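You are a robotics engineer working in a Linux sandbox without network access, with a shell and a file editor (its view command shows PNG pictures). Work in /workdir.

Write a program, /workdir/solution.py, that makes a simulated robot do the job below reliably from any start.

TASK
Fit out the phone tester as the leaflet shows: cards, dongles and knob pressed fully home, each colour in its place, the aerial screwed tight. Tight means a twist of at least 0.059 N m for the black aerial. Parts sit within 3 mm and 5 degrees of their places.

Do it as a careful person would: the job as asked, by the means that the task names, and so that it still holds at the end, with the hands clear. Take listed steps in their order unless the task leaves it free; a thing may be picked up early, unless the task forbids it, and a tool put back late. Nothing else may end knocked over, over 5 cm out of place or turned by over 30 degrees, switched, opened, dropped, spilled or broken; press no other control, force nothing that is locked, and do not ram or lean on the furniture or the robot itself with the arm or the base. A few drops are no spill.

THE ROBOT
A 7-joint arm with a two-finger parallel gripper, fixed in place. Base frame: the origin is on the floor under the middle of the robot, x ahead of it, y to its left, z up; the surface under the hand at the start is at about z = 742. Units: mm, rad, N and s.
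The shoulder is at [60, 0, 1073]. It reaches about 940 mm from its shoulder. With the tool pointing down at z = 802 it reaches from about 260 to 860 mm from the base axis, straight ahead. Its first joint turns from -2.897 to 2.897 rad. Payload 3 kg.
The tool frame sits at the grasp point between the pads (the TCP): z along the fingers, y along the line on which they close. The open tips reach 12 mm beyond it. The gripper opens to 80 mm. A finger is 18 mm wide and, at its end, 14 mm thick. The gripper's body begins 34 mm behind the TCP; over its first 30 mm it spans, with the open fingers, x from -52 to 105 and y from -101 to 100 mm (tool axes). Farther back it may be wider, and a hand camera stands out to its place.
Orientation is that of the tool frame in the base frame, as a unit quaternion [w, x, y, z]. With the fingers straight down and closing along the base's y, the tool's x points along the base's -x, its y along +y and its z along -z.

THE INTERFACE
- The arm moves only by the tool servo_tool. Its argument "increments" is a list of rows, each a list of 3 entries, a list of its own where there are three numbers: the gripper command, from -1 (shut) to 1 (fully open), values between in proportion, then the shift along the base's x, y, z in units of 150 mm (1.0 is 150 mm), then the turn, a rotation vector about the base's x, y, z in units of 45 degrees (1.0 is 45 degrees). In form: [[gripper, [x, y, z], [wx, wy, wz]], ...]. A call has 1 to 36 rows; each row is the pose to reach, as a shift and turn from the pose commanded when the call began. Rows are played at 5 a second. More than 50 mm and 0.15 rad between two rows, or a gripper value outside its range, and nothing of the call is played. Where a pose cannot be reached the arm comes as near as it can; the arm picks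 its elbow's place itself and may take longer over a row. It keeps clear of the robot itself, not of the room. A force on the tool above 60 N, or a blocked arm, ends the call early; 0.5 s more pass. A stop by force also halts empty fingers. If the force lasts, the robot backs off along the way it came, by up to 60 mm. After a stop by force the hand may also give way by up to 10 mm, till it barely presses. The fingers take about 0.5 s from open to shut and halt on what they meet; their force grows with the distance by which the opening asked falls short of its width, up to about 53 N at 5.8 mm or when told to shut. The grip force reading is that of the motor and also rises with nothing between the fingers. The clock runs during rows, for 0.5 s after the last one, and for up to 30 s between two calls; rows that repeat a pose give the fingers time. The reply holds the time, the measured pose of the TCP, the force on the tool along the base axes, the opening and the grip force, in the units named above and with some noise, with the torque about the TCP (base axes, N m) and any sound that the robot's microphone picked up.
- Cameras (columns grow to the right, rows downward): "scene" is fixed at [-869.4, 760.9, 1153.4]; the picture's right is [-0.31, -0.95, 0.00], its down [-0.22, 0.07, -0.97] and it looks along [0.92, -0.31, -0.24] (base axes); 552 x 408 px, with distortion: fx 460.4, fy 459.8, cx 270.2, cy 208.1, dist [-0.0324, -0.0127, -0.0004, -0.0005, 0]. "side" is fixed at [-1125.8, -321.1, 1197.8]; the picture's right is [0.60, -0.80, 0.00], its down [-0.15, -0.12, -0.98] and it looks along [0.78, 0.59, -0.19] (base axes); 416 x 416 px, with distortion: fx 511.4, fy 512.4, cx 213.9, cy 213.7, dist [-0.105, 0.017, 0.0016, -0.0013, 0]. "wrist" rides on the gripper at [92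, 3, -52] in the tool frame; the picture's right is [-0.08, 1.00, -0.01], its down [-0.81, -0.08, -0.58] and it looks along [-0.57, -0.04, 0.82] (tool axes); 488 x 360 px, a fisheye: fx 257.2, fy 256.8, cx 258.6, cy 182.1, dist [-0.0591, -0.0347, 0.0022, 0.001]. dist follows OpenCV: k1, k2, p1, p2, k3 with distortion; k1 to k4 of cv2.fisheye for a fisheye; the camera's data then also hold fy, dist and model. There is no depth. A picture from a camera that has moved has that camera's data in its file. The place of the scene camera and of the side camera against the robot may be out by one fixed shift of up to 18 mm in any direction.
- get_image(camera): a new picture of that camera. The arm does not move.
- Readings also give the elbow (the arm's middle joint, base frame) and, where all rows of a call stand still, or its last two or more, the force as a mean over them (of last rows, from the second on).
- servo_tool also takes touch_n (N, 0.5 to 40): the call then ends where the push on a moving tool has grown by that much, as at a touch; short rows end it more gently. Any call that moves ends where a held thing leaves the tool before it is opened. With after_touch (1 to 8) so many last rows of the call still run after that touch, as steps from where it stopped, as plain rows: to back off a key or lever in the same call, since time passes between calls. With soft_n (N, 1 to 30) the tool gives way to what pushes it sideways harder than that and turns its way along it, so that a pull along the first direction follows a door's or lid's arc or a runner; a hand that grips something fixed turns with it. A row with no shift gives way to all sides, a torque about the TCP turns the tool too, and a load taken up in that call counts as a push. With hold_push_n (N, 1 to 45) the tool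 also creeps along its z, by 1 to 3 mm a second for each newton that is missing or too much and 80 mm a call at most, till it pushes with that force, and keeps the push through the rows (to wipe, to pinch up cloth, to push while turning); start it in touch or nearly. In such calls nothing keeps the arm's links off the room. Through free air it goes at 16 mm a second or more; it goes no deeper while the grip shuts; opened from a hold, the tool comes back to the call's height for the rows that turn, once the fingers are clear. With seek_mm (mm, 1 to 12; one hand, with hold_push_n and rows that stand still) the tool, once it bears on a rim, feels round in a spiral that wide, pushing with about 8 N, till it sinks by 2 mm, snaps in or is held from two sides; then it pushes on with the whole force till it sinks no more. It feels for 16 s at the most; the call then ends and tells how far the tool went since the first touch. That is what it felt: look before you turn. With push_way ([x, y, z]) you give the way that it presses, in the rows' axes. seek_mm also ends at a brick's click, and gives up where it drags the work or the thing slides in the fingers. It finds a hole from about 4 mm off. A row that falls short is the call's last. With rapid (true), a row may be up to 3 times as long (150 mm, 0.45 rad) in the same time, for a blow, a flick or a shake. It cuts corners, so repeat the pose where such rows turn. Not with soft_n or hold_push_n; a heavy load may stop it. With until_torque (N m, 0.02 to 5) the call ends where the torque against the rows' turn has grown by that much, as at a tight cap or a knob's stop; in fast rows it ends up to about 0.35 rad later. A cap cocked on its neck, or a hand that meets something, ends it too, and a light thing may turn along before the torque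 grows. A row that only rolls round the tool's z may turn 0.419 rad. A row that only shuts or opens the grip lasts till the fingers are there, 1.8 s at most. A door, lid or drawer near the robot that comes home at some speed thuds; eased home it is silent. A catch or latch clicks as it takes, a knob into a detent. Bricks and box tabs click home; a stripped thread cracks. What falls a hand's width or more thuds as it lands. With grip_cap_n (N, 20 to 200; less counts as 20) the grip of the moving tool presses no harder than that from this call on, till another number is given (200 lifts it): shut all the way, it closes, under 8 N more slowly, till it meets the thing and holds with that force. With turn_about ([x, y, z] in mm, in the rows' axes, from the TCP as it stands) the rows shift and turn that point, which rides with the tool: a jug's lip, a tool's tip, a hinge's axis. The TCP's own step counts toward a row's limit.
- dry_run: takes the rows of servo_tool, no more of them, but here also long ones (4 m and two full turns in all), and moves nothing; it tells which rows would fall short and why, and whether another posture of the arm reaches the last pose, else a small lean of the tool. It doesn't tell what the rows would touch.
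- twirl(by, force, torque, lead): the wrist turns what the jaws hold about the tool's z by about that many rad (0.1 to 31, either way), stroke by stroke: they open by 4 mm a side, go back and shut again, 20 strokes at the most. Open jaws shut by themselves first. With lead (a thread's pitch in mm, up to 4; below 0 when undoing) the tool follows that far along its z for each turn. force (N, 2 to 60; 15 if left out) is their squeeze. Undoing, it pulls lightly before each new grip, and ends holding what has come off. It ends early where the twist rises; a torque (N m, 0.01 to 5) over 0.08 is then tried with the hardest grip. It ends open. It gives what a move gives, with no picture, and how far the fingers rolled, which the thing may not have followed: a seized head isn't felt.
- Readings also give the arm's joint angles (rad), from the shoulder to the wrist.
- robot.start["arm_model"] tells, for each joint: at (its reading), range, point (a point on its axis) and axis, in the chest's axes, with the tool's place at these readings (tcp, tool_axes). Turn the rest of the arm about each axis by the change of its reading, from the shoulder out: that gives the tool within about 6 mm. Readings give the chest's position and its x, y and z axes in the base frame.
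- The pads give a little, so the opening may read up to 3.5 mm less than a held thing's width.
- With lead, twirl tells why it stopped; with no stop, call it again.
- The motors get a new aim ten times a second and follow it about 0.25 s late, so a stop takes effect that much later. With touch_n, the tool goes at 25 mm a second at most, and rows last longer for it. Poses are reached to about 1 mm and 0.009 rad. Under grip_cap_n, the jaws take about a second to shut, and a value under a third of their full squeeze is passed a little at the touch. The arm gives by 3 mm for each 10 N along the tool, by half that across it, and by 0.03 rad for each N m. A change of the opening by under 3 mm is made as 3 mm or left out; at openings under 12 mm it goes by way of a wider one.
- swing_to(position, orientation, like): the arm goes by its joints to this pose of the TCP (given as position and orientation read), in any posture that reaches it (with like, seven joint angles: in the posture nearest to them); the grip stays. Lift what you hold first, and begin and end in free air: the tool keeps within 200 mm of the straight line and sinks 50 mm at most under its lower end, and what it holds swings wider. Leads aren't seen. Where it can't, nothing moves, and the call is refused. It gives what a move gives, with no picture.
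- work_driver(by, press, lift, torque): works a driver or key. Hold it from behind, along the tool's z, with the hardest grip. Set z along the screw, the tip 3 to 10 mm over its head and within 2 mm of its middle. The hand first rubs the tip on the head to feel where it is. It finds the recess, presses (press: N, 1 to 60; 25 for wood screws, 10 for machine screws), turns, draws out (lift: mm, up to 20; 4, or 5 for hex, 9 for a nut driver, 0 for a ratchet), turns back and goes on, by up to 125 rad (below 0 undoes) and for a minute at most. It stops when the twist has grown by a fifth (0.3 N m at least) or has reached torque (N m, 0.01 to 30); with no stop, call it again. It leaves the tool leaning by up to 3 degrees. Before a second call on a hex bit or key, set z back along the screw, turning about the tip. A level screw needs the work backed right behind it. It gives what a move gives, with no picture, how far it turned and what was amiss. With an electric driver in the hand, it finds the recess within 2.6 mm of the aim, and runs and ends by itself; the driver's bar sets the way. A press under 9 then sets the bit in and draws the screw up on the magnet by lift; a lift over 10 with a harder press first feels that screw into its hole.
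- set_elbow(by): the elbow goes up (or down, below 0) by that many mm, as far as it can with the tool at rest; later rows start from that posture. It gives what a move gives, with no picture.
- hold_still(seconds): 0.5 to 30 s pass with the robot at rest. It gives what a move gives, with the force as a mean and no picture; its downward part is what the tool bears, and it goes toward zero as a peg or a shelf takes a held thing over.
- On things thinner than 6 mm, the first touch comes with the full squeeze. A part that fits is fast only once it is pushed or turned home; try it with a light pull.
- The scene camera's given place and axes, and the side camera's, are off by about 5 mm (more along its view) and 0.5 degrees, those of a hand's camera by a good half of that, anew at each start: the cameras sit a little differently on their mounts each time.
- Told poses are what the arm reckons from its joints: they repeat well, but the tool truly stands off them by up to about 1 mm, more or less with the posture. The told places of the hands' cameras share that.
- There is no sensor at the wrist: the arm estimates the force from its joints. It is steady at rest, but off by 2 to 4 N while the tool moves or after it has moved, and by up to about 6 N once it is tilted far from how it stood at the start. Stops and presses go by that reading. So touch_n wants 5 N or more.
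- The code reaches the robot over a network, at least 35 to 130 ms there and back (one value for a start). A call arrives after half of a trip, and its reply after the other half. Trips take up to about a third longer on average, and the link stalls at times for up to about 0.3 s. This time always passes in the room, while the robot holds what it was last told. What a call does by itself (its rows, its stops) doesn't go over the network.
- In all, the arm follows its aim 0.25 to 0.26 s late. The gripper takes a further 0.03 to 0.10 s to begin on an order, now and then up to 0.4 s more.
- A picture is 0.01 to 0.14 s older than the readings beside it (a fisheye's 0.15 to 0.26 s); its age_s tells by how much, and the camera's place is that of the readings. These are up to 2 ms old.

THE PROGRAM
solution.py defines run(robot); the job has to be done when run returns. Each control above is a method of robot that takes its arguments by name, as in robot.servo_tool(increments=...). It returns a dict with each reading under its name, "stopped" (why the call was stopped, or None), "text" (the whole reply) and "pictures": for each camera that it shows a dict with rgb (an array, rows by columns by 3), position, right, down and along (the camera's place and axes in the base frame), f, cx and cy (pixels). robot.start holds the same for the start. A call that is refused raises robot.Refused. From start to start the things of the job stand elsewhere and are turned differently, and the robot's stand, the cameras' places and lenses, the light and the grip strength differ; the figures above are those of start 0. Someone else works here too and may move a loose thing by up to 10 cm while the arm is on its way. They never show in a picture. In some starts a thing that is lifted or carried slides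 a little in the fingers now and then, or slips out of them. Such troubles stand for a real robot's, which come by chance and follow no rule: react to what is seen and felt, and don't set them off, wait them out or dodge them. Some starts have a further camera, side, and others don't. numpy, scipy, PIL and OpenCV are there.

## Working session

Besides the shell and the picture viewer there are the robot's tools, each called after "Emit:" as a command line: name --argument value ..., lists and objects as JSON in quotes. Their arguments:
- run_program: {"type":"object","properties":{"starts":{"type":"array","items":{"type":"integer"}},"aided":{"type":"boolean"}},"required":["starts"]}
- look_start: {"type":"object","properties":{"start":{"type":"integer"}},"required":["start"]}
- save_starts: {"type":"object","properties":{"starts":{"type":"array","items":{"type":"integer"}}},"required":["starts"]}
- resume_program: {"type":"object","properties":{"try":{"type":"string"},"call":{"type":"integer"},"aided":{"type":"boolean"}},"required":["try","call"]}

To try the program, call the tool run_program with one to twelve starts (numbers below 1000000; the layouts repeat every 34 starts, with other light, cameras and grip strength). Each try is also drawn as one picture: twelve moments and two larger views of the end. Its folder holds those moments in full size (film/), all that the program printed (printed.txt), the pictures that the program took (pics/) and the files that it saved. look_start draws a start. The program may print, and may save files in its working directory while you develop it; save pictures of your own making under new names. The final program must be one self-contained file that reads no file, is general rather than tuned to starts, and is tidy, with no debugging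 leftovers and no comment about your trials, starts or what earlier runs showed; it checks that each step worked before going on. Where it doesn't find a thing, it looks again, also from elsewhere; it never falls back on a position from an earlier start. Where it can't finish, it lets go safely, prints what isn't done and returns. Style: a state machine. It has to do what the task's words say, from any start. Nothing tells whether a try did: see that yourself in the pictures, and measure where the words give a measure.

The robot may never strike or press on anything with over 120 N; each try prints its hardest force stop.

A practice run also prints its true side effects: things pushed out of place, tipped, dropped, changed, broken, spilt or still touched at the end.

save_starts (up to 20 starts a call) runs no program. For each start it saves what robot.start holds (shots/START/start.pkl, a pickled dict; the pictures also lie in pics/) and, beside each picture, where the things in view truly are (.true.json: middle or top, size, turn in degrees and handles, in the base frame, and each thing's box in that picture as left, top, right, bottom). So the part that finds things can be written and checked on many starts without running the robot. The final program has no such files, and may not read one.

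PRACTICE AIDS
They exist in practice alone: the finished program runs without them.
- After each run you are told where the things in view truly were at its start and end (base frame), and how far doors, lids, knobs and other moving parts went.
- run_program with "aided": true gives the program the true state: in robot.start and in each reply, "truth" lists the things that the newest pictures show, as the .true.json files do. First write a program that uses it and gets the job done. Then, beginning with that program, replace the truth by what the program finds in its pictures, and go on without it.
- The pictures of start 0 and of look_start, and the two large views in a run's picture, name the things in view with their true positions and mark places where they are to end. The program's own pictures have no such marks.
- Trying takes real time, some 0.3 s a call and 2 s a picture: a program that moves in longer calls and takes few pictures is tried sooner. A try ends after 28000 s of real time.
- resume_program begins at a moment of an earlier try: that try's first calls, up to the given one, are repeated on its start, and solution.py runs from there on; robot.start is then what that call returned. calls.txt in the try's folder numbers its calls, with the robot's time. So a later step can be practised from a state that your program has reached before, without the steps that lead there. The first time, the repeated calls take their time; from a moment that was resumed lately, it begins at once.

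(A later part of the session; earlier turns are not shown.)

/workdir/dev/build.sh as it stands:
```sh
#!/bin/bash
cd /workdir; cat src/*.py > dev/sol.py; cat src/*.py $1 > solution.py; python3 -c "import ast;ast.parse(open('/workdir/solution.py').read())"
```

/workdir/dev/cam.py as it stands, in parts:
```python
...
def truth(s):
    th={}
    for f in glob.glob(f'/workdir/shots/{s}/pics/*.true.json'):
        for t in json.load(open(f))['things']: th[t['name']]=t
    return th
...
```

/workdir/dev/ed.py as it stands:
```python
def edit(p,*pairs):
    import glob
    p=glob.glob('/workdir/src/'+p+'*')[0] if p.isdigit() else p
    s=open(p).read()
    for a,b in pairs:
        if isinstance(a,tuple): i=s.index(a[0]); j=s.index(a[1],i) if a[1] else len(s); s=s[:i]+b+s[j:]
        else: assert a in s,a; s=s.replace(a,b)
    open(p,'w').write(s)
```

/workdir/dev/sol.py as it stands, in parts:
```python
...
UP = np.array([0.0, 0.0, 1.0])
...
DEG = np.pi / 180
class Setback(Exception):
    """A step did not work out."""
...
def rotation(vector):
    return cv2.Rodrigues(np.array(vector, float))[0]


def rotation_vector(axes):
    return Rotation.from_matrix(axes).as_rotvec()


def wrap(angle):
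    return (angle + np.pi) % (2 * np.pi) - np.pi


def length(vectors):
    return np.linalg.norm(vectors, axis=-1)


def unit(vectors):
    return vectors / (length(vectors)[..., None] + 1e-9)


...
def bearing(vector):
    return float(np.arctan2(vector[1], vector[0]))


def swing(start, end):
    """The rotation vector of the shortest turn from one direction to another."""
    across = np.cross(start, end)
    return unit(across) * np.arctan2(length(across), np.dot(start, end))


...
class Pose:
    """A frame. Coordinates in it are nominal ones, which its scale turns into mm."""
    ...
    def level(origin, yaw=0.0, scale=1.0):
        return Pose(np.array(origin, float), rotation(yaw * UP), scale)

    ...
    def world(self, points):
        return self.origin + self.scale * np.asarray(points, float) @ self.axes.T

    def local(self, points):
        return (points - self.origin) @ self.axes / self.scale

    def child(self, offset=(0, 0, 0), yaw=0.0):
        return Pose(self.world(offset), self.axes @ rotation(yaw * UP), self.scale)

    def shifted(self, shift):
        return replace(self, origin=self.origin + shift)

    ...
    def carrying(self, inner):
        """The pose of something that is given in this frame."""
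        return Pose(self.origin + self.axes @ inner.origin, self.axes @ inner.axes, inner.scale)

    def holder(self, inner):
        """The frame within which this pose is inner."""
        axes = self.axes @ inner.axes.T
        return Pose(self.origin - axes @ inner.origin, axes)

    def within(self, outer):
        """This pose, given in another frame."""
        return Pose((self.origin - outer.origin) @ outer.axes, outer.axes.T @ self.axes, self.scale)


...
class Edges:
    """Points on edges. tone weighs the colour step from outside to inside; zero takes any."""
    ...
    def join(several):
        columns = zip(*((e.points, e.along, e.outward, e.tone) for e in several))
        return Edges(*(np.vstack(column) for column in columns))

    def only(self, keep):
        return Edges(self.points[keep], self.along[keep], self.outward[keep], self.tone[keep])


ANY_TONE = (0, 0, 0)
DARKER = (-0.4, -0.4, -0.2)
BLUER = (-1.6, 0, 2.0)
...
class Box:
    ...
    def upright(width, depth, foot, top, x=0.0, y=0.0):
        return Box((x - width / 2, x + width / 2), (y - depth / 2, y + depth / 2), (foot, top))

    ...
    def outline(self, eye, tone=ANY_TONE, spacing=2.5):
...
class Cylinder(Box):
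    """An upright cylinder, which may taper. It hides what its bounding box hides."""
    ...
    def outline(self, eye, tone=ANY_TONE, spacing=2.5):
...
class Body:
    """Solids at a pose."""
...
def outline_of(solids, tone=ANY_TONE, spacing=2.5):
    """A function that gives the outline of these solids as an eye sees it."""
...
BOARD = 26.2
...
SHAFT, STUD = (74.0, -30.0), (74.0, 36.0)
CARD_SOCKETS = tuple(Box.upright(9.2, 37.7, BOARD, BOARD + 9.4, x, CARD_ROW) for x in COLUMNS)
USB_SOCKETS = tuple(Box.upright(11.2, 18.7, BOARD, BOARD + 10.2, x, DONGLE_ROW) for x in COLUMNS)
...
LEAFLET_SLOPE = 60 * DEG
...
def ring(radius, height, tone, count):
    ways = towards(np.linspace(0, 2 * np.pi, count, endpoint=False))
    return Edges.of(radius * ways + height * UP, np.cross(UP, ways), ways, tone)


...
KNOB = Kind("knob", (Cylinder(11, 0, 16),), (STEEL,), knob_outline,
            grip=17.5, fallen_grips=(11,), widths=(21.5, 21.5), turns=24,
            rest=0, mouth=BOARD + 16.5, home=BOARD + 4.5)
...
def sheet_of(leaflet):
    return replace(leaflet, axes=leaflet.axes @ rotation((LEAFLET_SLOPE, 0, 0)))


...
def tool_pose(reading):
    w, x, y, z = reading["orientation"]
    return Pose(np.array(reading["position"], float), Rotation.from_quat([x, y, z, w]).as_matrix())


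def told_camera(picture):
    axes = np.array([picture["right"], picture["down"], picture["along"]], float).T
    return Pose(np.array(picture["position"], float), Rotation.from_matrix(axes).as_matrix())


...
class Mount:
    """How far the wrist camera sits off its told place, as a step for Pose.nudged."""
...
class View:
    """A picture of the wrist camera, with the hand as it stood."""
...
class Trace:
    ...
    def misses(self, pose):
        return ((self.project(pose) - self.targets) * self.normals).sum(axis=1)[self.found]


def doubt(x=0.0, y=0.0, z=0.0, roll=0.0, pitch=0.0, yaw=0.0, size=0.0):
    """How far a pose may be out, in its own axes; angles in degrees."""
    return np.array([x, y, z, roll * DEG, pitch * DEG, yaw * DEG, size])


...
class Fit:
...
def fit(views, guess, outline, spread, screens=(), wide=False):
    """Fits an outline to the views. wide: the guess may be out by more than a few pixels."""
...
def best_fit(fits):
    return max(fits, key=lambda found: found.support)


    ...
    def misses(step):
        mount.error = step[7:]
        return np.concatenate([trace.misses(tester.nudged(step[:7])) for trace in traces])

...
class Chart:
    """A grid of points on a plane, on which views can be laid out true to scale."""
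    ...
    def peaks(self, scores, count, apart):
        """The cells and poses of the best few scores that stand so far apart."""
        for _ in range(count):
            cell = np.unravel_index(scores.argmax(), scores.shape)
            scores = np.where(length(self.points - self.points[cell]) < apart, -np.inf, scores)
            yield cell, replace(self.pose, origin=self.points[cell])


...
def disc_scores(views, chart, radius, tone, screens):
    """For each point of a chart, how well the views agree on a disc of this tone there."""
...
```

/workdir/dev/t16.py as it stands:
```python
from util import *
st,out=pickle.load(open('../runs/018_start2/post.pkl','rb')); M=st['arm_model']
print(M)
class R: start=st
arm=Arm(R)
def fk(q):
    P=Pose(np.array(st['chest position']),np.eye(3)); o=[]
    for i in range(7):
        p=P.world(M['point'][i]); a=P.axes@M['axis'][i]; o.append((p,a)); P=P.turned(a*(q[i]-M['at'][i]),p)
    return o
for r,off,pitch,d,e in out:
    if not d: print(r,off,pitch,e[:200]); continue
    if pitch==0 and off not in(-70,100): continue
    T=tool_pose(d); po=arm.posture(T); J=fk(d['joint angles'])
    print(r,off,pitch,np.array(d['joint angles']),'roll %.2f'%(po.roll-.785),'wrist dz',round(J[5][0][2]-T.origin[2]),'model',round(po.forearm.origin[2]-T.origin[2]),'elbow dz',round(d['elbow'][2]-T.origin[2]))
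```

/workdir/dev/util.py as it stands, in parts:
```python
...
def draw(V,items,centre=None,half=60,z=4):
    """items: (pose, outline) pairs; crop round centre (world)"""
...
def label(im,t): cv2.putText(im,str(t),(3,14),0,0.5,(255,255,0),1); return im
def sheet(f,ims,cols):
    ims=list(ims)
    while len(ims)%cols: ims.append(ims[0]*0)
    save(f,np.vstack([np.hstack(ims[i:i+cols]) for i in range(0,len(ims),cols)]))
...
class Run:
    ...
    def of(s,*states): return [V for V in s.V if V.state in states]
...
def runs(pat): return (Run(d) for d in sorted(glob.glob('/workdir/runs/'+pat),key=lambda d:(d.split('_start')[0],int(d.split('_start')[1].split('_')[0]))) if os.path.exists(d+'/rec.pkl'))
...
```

```bash
cd /workdir
cat > src/50_arm.py <<'E'
# ---------------------------------------------------------------------------------------------
# The arm
# ---------------------------------------------------------------------------------------------

WIDE_OPEN = 80.0
UPPER_ARM, LOWER_ARM, FOREARM_KINK = 326.6, 392.8, 12.1 * DEG
HAND_LENGTH, WRIST_OFFSET = 207.0, 88.0
ARM_SPANS = (240.0, 715.0)
MOST_ROWS = 36


def hand_axes(heading, pitch=0.0):
    """Fingers down and the camera facing the heading; a positive pitch raises its gaze."""
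    return rotation(heading * UP) @ rotation((0, -pitch, 0)) @ np.diag([-1.0, 1.0, -1.0])


@dataclass(frozen=True, eq=False)
class Posture:
    """How the arm stands, with its elbow up, for a pose of the tool."""
    forearm: Pose
    roll: float      # of the last joint, from the middle of its range
    possible: bool


class Arm:
    """Moves the robot by poses of its tool, and keeps its latest reading."""

    def __init__(self, robot):
        self.robot, self.reading, self.mount = robot, robot.start, Mount()
        model = robot.start["arm_model"]
        self.shoulder = np.add(robot.start["chest position"], model["point"][1])
        self.middle_roll, self.most_roll = np.mean(model["range"][6]), np.ptp(model["range"][6]) / 2
        self.camera = told_camera(robot.start["pictures"]["wrist"]).within(self.pose)
        self.asked_opening = WIDE_OPEN
        self.snapped = False

    @property
    def pose(self):
        return tool_pose(self.reading)

    @property
    def opening(self):
        return self.reading["width"]

    @property
    def force(self):
        return np.array(self.reading.get("mean force", self.reading["ft_force"]), float)

    def posture(self, tool):
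        x, y, z = tool.axes.T
        along = flange = tool.origin - HAND_LENGTH * z - self.shoulder
        for _ in range(3):
            outward = unit(along - (along @ z) * z)
            wrist = flange - WRIST_OFFSET * outward
            span = length(wrist)
            cosine = (LOWER_ARM ** 2 + span ** 2 - UPPER_ARM ** 2) / (2 * LOWER_ARM * span)
            dip = np.arccos(min(cosine, 1)) - np.arcsin(wrist[2] / span) + FOREARM_KINK
            axes = rotation(bearing(wrist) * UP) @ rotation((0, dip, 0))
            along = axes[:, 0]
        roll = wrap(np.arctan2(along @ y, -along @ x) - self.middle_roll)
        _, aside, above = z @ axes
        wrist_is_bent = above < -0.3 or abs(aside) > 0.5
        return Posture(Pose(self.shoulder + wrist, axes), roll, wrist_is_bent
                       and ARM_SPANS[0] < span < ARM_SPANS[1] and abs(roll) < self.most_roll - 0.08)

    def upright_between(self, start, goal):
        """The pose with the fingers down that lies half way between two poses."""
        point = (start.origin + goal.origin) / 2
        roll = (self.posture(start).roll + self.posture(goal).roll) / 2
        return Pose(point, hand_axes(bearing(point - self.shoulder) - roll - self.middle_roll))

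    def path(self, waypoints, stride, turn):
        """Poses from the first waypoint on, turning the way that the last joint allows."""
        poses = []
        for start, goal in zip(waypoints, waypoints[1:]):
            tilt, shift = swing(start.axes[:, 2], goal.axes[:, 2]), goal.origin - start.origin
            first, last, untwisted = (self.posture(pose).roll for pose in
                                      (start, goal, Pose(goal.origin, rotation(tilt) @ start.axes)))
            twist = last - first - wrap(untwisted - first)
            count = int(max(length(shift) / stride, np.hypot(length(tilt), twist) / turn)) + 1
            poses += [Pose(start.origin + share * shift,
                           rotation(share * tilt) @ start.axes @ rotation(share * twist * UP))
                      for share in np.arange(1, count + 1) / count]
        return poses

    def rows(self, poses, since):
        return [[2 * self.asked_opening / WIDE_OPEN - 1, ((pose.origin - since.origin) / 150).tolist(),
                 (rotation_vector(pose.axes @ since.axes.T) / (45 * DEG)).tolist()] for pose in poses]

    def can_follow(self, waypoints):
        poses = self.path([self.pose, *waypoints], 150, 0.5)
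        return "would fall short" not in self.robot.dry_run(increments=self.rows(poses, self.pose))

    def note(self, reading):
        """Keeps a reading, and gives the reason why its call was stopped, if it was."""
        self.reading = reading
        self.snapped |= "snap" in str(reading.get("heard"))
        return reading["stopped"] or ""

    def move(self, *waypoints, stride=35.0, rest=2, **touch):
        """Goes through the waypoints. With touch_n, tells whether it stopped at a touch."""
        since = self.pose
        poses = self.path([since, *waypoints], stride, 0.14)
        poses += poses[-1:] * rest
        for first in range(0, len(poses), MOST_ROWS):
            some = poses[first:first + MOST_ROWS]
            stopped = self.note(self.robot.servo_tool(increments=self.rows(some, since), **touch))
            if any(key.startswith("out of reach") for key in self.reading):
                raise Setback("the arm fell short")
            if "left the tool" in stopped:
                raise Setback("it slipped out of the fingers")
            if stopped and not touch:
                raise Setback(f"the arm was {stopped}")
            if stopped:
                return True
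            since = some[-1]
        return False

    def settle(self, goal):
        """Takes out what is left of the way to a pose."""
        for _ in range(2):
            left = goal.within(self.pose)
            if length(left.origin) > 0.4 or length(rotation_vector(left.axes)) > 0.006:
                self.move(goal, stride=10)

    def raise_elbow(self):
        """Puts the elbow back up if it has wandered to one side."""
        if abs(self.posture(self.pose).forearm.local(self.reading["elbow"])[1]) > 50:
            self.note(self.robot.set_elbow(by=300))

    def jaws(self, opening):
        if opening != self.asked_opening:
            self.asked_opening = float(opening)
            self.move(self.pose, rest=1)

    def view(self):
        picture = self.robot.get_image(camera="wrist")["pictures"]["wrist"]
        return View(picture, told_camera(picture).holder(self.camera), self.opening, self.mount)

    def seek(self):
        """Feels round for the hole under the held thing, and tells whether it found one."""
        stopped = self.note(self.robot.servo_tool(increments=self.rows([self.pose] * 3, self.pose),
                                                  hold_push_n=10, seek_mm=5, push_way=[0, 0, -1]))
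        return self.snapped or "it sank" in stopped

    def press(self, unloaded, most_force, lowest):
        """Presses down in steps, giving way sideways, till something snaps; then eases off."""
        start, asked = self.pose.origin, np.zeros(3)
        for _ in range(30):
            load = self.force - unloaded
            if self.snapped or load[2] > most_force or self.pose.origin[2] < lowest:
                break
            step = np.append(0.12 * load[:2], -2.0)
            asked += step
            self.move(self.pose.shifted(step))
        self.move(self.pose.shifted(self.pose.origin - start - asked), stride=5)

    def twirl(self, angle, torque, lead):
        """Screws down what stands between the jaws, and tells whether that took the torque."""
        return "rose to the torque" in self.note(
            self.robot.twirl(by=angle, force=30, torque=torque, lead=lead))


E
cd dev; python3 - <<'E'
from ed import edit
edit('20',(("TESTER = (Box","\n# The racks"),'''TESTER_CASE = (Box.upright(200, 130, 0, BOARD), Box.upright(240, 24, 0, 5))
TESTER_FITTINGS = (*CARD_SOCKETS, *USB_SOCKETS, Box.upright(8, 8, BOARD, BOARD + 16.5, *SHAFT),
                   Box.upright(8, 8, BOARD, BOARD + 15, *STUD))
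'''),
("THREAD_START = BOARD + 8.8\n","AERIAL_STAND = (Cylinder(16, 0, 4),)\n"),
('''@lru_cache
def fingers(opening):
    inner = opening / 2
    steps = (((0, 14), (-6, 11.5)),''','''# The hand, in the tool's frame, and the forearm, along whose x the wrist lies.
FINGERTIP = 11.5


@lru_cache
def fingers(opening):
    inner = opening / 2
    steps = (((0, 14), (-6, FINGERTIP)),'''))
edit('40',(("def find_knob","COLOUR_BINS ="),'''def find_standing(views, ground, half_width, kind, screens):
    """The fit of a round part that stands on this ground: the knob is known by its top, the
    aerial as a pile of dark discs."""
    heights, radius, tone = ((KNOB.top,), 10.2, BLUER) if kind is KNOB else ((20, 35, 50, 65), 4.5, DARKER)
    charts = [Chart(ground.child(height * UP), half_width, half_width, 2) for height in (0, *heights)]
    scores = sum(disc_scores(views, chart, radius, tone, screens) for chart in charts[1:])
    return best_fit(fit(views, rough, kind.outline, doubt(1.5, 1.5), screens, wide=True)
                    for _, rough in charts[0].peaks(scores, 3, 15))


'''))
E
cat > t16b.py <<'E'
exec(open('t16.py').read().split('for r,off')[0].replace('print(M)',''))
for r,off,pitch,d,e in out[:14]:
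    if d: T=tool_pose(d); po=arm.posture(T); J=fk(d['joint angles']); print(off,pitch,'%.2f %.2f'%(d['joint angles'][6],po.roll-.785),(J[5][0]-po.forearm.origin).round(),po.forearm.local(d['elbow']).round(),po.possible)
t=time.time(); [arm.posture(T) for _ in range(1000)]; print(time.time()-t)
E
./build.sh dev/tail.py; python3 t16b.py
```

```text
-100 0 0.00 -0.00 [ 0. -1. -0.] [-385.   -0.  -82.] True
-100 -45 -0.80 -0.81 [2. 1. 1.] [-384.   -6.  -83.] True
-100 -70 -0.66 -0.67 [2. 2. 2.] [-383.  -12.  -82.] True
-70 0 -0.00 -0.00 [ 1. -0.  0.] [-384.   -0.  -82.] True
-70 -45 -1.01 -1.00 [1. 2. 2.] [-384.   -2.  -82.] True
-70 -70 -0.70 -0.70 [-0.  3.  3.] [-383.   -6.  -82.] True
-45 0 -0.01 -0.01 [0. 0. 0.] [-384.   -1.  -82.] True
-45 -45 -1.16 -1.12 [3. 6. 7.] [-383.    3.  -81.] True
-45 -70 -0.66 -0.65 [-1.  4.  4.] [-383.    1.  -82.] True
-20 0 0.01 0.01 [ 0.  0. -0.] [-384.   -0.  -83.] True
-20 -45 -1.16 -0.73 [ 9. 29. 30.] [-380.    5.  -79.] False
-20 -70 -0.39 -0.39 [-6.  5.  3.] [-383.   10.  -81.] False
0 0 -0.01 -0.01 [ 1. -1.  0.] [-385.   -1.  -82.] True
0 -45 -3.12 -0.00 [ 1. -0. -0.] [-384.    2.  -82.] False
0.09530258178710938
```

```bash
cd /workdir/dev; python3 - <<'E'
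from ed import edit
edit('10',('''self.outward[keep], self.tone[keep])
''','''self.outward[keep], self.tone[keep])

    def placed(self, pose):
        return Edges(pose.world(self.points), self.along @ pose.axes.T, self.outward @ pose.axes.T,
                     self.tone)
'''))
edit('20',('''    lean = rotation((LEAFLET_SLOPE, 0, 0)).T
    return Edges(flat.points @ lean, flat.along @ lean, flat.outward @ lean, flat.tone)
''','''    return flat.placed(sheet_of(Pose.level((0, 0, 0))))
'''))
edit('30',('''def best_fit(fits):''','''def refit(views, guess, outline, frame, spread, screens=()):
    """A wide fit whose spread is given in another frame than the thing's own."""
    inner = guess.within(frame)
    found = fit(views, frame, lambda eye: outline(inner.local(eye)).placed(inner), spread, screens,
                wide=True)
    return replace(found, pose=found.pose.carrying(inner))


def best_fit(fits):'''),
(("@dataclass(eq=False)\nclass Fit:","def traces_of"),'''@dataclass(frozen=True, eq=False)
class Fit:
    pose: Pose
    support: float   # the share of the visible outline that lies on edges of the pictures
    traces: list


'''),
('''    return Fit(pose, traces)
''','''    hits = sum((np.abs(trace.misses(pose)) < 1).sum() for trace in traces)
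    return Fit(pose, hits / max(sum(len(trace.pixels) for trace in traces), 15), traces)
'''))
E
./build.sh dev/tail.py; cat > t17.py <<'E'
from util import *
out={}
for R in runs('01[56]_*'):
    seen=set()
    B=[Body(P,R.K[k].rack) for k,P in R.racks.items()]
    for V in R.of('PICK'):
        f=refit([V],V.pose,V.kind.outline,Pose.level(V.pose.origin),doubt(1.5,1.5),B)
        t=V.truth.get(V.part)
        if t: out.setdefault(('hover',V.kind.name),[]).append([f.support,*((f.pose.origin-t['centre'])@V.tool.axes)[:2]])
    for V in R.of('INSERT'):
        if not V.held or V.part in seen: continue
        seen.add(V.part); P=V.tool.carrying(V.held)
        f=refit([V],P,V.kind.outline,V.tool,doubt(x=1.5,y=.3,z=2,pitch=3))
        out.setdefault(('held',V.kind.name),[]).append([f.support,*((f.pose.origin-P.origin)@V.tool.axes),rotation_vector(f.pose.axes@P.axes.T)@V.tool.axes[:,1]/DEG])
for k,v in out.items():
    v=np.array(v); print(k,len(v),'mean',v.mean(0),'sd',v.std(0),'min',v.min(0),'max',v.max(0))
E
python3 t17.py
```

```text
('hover', 'card') 30 mean [ 0.87  0.62 -0.12] sd [0.13 1.46 0.55] min [ 0.29 -1.27 -1.12] max [1.   7.78 0.79]
('hover', 'dongle') 23 mean [0.85 0.71 0.02] sd [0.11 4.37 0.42] min [  0.57 -10.45  -0.7 ] max [ 1.   10.52  0.73]
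('hover', 'knob') 3 mean [0.61 0.21 0.26] sd [0.06 1.01 0.84] min [ 0.53 -1.15 -0.61] max [0.67 1.24 1.4 ]
('hover', 'aerial') 3 mean [ 0.88 -0.35 -0.07] sd [0.04 0.8  0.26] min [ 0.84 -1.45 -0.29] max [0.94 0.45 0.29]
('held', 'card') 28 mean [ 0.85  0.72  0.01  0.11 -0.06] sd [0.11 1.3  0.27 1.45 1.61] min [ 0.46 -1.57 -0.67 -2.14 -2.23] max [0.95 2.93 0.5  3.68 3.15]
('held', 'dongle') 22 mean [ 0.8   0.31  0.08 -1.7  -0.67] sd [0.08 1.74 0.12 1.1  2.28] min [ 0.61 -3.63 -0.16 -4.57 -5.98] max [0.9  4.65 0.26 0.86 4.45]
('held', 'knob') 3 mean [ 0.44 -0.89  0.07 -1.9  -2.52] sd [0.12 0.85 0.12 2.28 1.48] min [ 0.28 -2.06 -0.1  -5.1  -4.36] max [ 0.55 -0.06  0.19  0.04 -0.74]
('held', 'aerial') 2 mean [ 0.77 -2.47 -0.07  0.81 -1.25] sd [0.   0.39 0.1  1.31 0.16] min [ 0.77 -2.87 -0.17 -0.5  -1.41] max [ 0.78 -2.08  0.03  2.13 -1.1 ]
```

```bash
cd /workdir/dev; cat > t18.py <<'E'
from util import *
ims=[];ims2=[]
for R in runs('01[56]_*'):
    seen=set()
    B=[Body(P,R.K[k].rack) for k,P in R.racks.items()]
    for V in R.of('PICK'):
        f=refit([V],V.pose,V.kind.outline,Pose.level(V.pose.origin),doubt(1.5,1.5),B)
        t=V.truth.get(V.part)
        e=((f.pose.origin-t['centre'])@V.tool.axes)[0]; e0=((V.pose.origin-t['centre'])@V.tool.axes)[0]
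        if abs(e)>2.5: ims.append(label(draw(V,[(f.pose,V.kind.outline),(V.pose.shifted(-e0*V.tool.axes[:,0]),V.kind.outline)],V.pose.world(V.kind.middle),45,4),f'{R.name[4:]} {V.part[:6]} {e:.1f} {e0:.1f}'))
    for V in R.of('INSERT'):
        if not V.held or V.part in seen: continue
        seen.add(V.part); P=V.tool.carrying(V.held)
        f=refit([V],P,V.kind.outline,V.tool,doubt(x=1.5,y=.3,z=2,pitch=3)); e=(f.pose.origin-P.origin)@V.tool.axes
        if length(e)>3.5: ims2.append(label(draw(V,[(f.pose,V.kind.outline),(P,V.kind.outline)],P.world(V.kind.middle),90,2),f'{R.name[4:]} {V.part[:6]} {e}'))
print(len(ims),len(ims2)); sheet('../v/a.png',ims[::2][:4]+ims2[::2][:4],4)
E
python3 t18.py
```

```text
10 9
```

View /workdir/v/a.png

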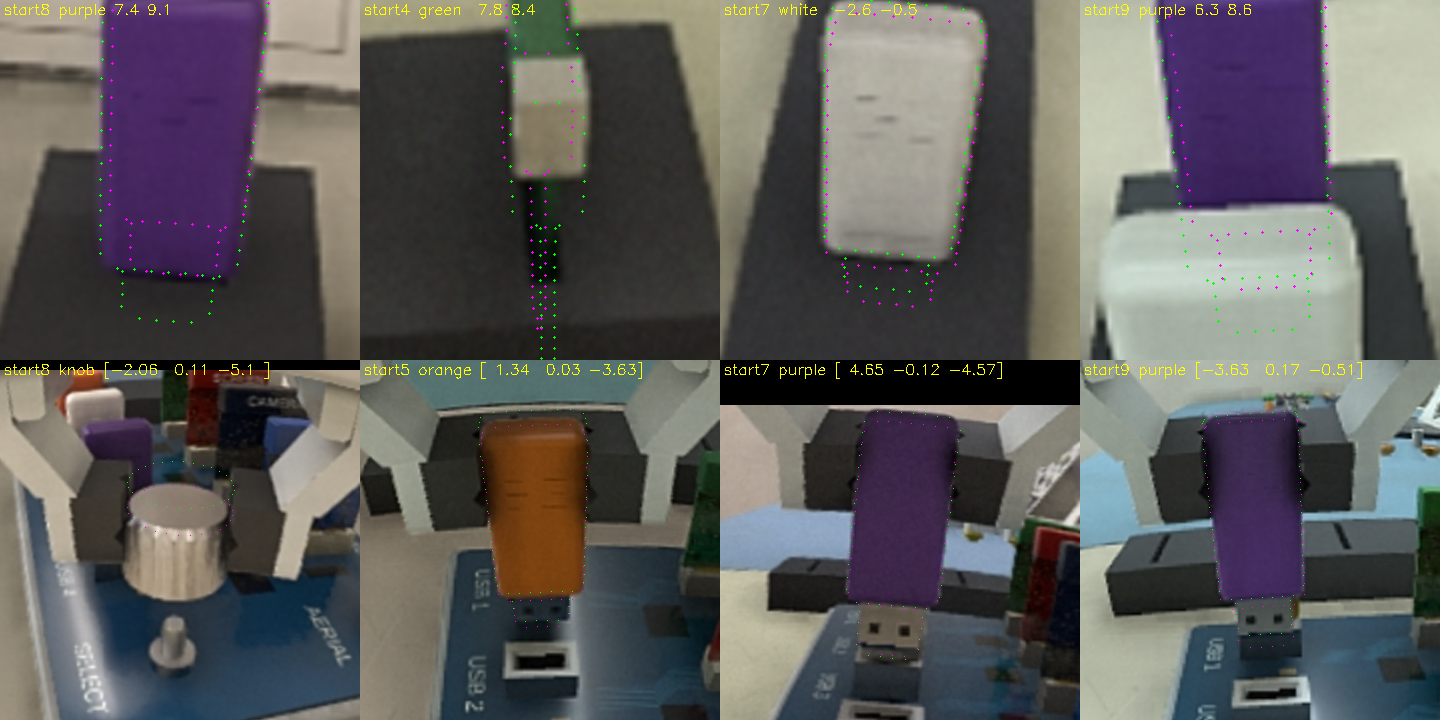

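```bash
cd /workdir/dev; cat > t19.py <<'E'
from util import *
import sol
sil=outline_of((Cylinder(10.8,0,15.7),))
def both(eye):
    e=sil(eye); return Edges.join([ring(10.3,15.7,ANY_TONE,28),e.only(e.points[:,2]<15)])
O=[KNOB.outline,sil,both]; out={}; ims=[]
for R in runs('01[56]_*'):
    B=[Body(P,R.K[k].rack) for k,P in R.racks.items()]; T=R.tester
    for V in R.of('PICK'):
        f=refit([V],V.pose,V.kind.outline,Pose.level(V.pose.origin),doubt(1.5,1.5),B)
        t=V.truth.get(V.part)
        if t and R.name!='016_start4': out.setdefault(('hover',V.kind.name),[]).append([f.support,*((f.pose.origin-t['centre'])@V.pose.axes)[:2],*((V.pose.origin-t['centre'])@V.pose.axes)[:2]])
    c=np.array(R.truth0['knob']['centre']); P=Pose.level([*c[:2],T.origin[2]],0,T.scale); B+=[Body(T,TESTER_CASE)]
    for S in [R.of('SURVEY')]+[[V] for V in R.of('PICK') if V.kind is KNOB]:
        F=[fit(S,P,o,doubt(1.5,1.5),B,wide=True) for o in O]
        print(R.name,len(S),*[f'{f.support:.2f} {(f.pose.origin-c)[:2].round(1)}' for f in F])
        if len(S)==1: ims.append(draw(S[0],[(F[2].pose,both)],P.world(KNOB.middle),45,4))
for k,v in out.items():
    v=np.array(v); print(k,len(v),'mean',v.mean(0),'sd',v.std(0),'min',v.min(0),'max',v.max(0))
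sheet('../v/a.png',ims,3)
E
python3 t19.py
```

```text
015_start8 7 0.93 [-0.2 -1.4] 0.76 [-0.3 -0.8] 0.84 [-0.1 -1.2]
015_start8 1 0.50 [-0.6 -1.7] 0.57 [-0.3 -0.8] 0.53 [-0.3 -0.9]
016_start0 7 0.84 [0.7 0.3] 0.89 [1.1 1.1] 0.91 [0.6 0.8]
016_start1 7 0.94 [ 0.3 -1. ] 0.62 [ 0.  -0.9] 0.72 [ 0.5 -1.2]
016_start2 7 0.86 [ 0.4 -1.1] 0.52 [ 0.7 -1.8] 0.57 [ 0.7 -1.2]
016_start2 1 0.70 [ 0.9 -1.2] 0.64 [ 0.7 -1.5] 0.46 [ 0.8 -1.2]
016_start3 7 0.90 [-1.2 -0.4] 0.82 [-1.4  0.6] 0.88 [-1.   0.4]
016_start4 7 0.94 [0.3 0.1] 0.65 [-0.3 -0.4] 0.75 [0.2 0.2]
016_start5 7 0.95 [-0.7 -0.4] 0.52 [-0.8 -0.2] 0.70 [-0.8 -0.7]
016_start5 1 0.70 [-0.5 -0. ] 0.65 [-0.3  0.6] 0.63 [1.5 1. ]
016_start7 7 0.79 [-0.3 -0.3] 0.87 [-0.8  0.4] 0.87 [-0.2  0.4]
016_start9 7 0.86 [ 0.3 -1.2] 0.93 [ 0.7 -0.3] 0.90 [ 0.6 -0.3]
016_start13 7 0.94 [0.3 0.5] 0.93 [ 0.5 -0.2] 0.91 [0.3 0.2]
016_start20 7 0.85 [-0.5 -0.7] 0.68 [-0.4 -0. ] 0.79 [-0.3 -1.1]
016_start22 7 0.92 [-0.  -0.1] 0.53 [0.  0.4] 0.68 [-0.2 -0.2]
016_start23 7 0.96 [-0.4  0.2] 0.61 [-0.5  0.5] 0.71 [-0.  0.]
('hover', 'card') 29 mean [ 0.89 -0.38 -0.05  0.41  0.06] sd [0.08 0.63 0.5  0.68 0.7 ] min [ 0.68 -1.37 -0.84 -1.42 -2.27] max [1.   1.44 0.85 1.39 1.47]
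('hover', 'dongle') 23 mean [ 0.85 -0.24  0.93  0.72 -0.49] sd [0.11 0.65 1.23 0.55 0.8 ] min [ 0.57 -2.1  -1.09 -0.42 -2.42] max [1.   0.81 2.94 2.01 0.72]
('hover', 'knob') 3 mean [ 0.61  0.07 -0.79  0.   -0.72] sd [0.06 0.93 0.72 0.73 0.42] min [ 0.53 -0.64 -1.81 -0.52 -1.28] max [ 0.67  1.39 -0.19  1.03 -0.28]
('hover', 'aerial') 3 mean [ 0.88 -0.07  0.34  0.38 -0.86] sd [0.04 0.46 0.81 0.45 0.67] min [ 0.84 -0.69 -0.54 -0.24 -1.47] max [0.94 0.41 1.41 0.79 0.07]
```

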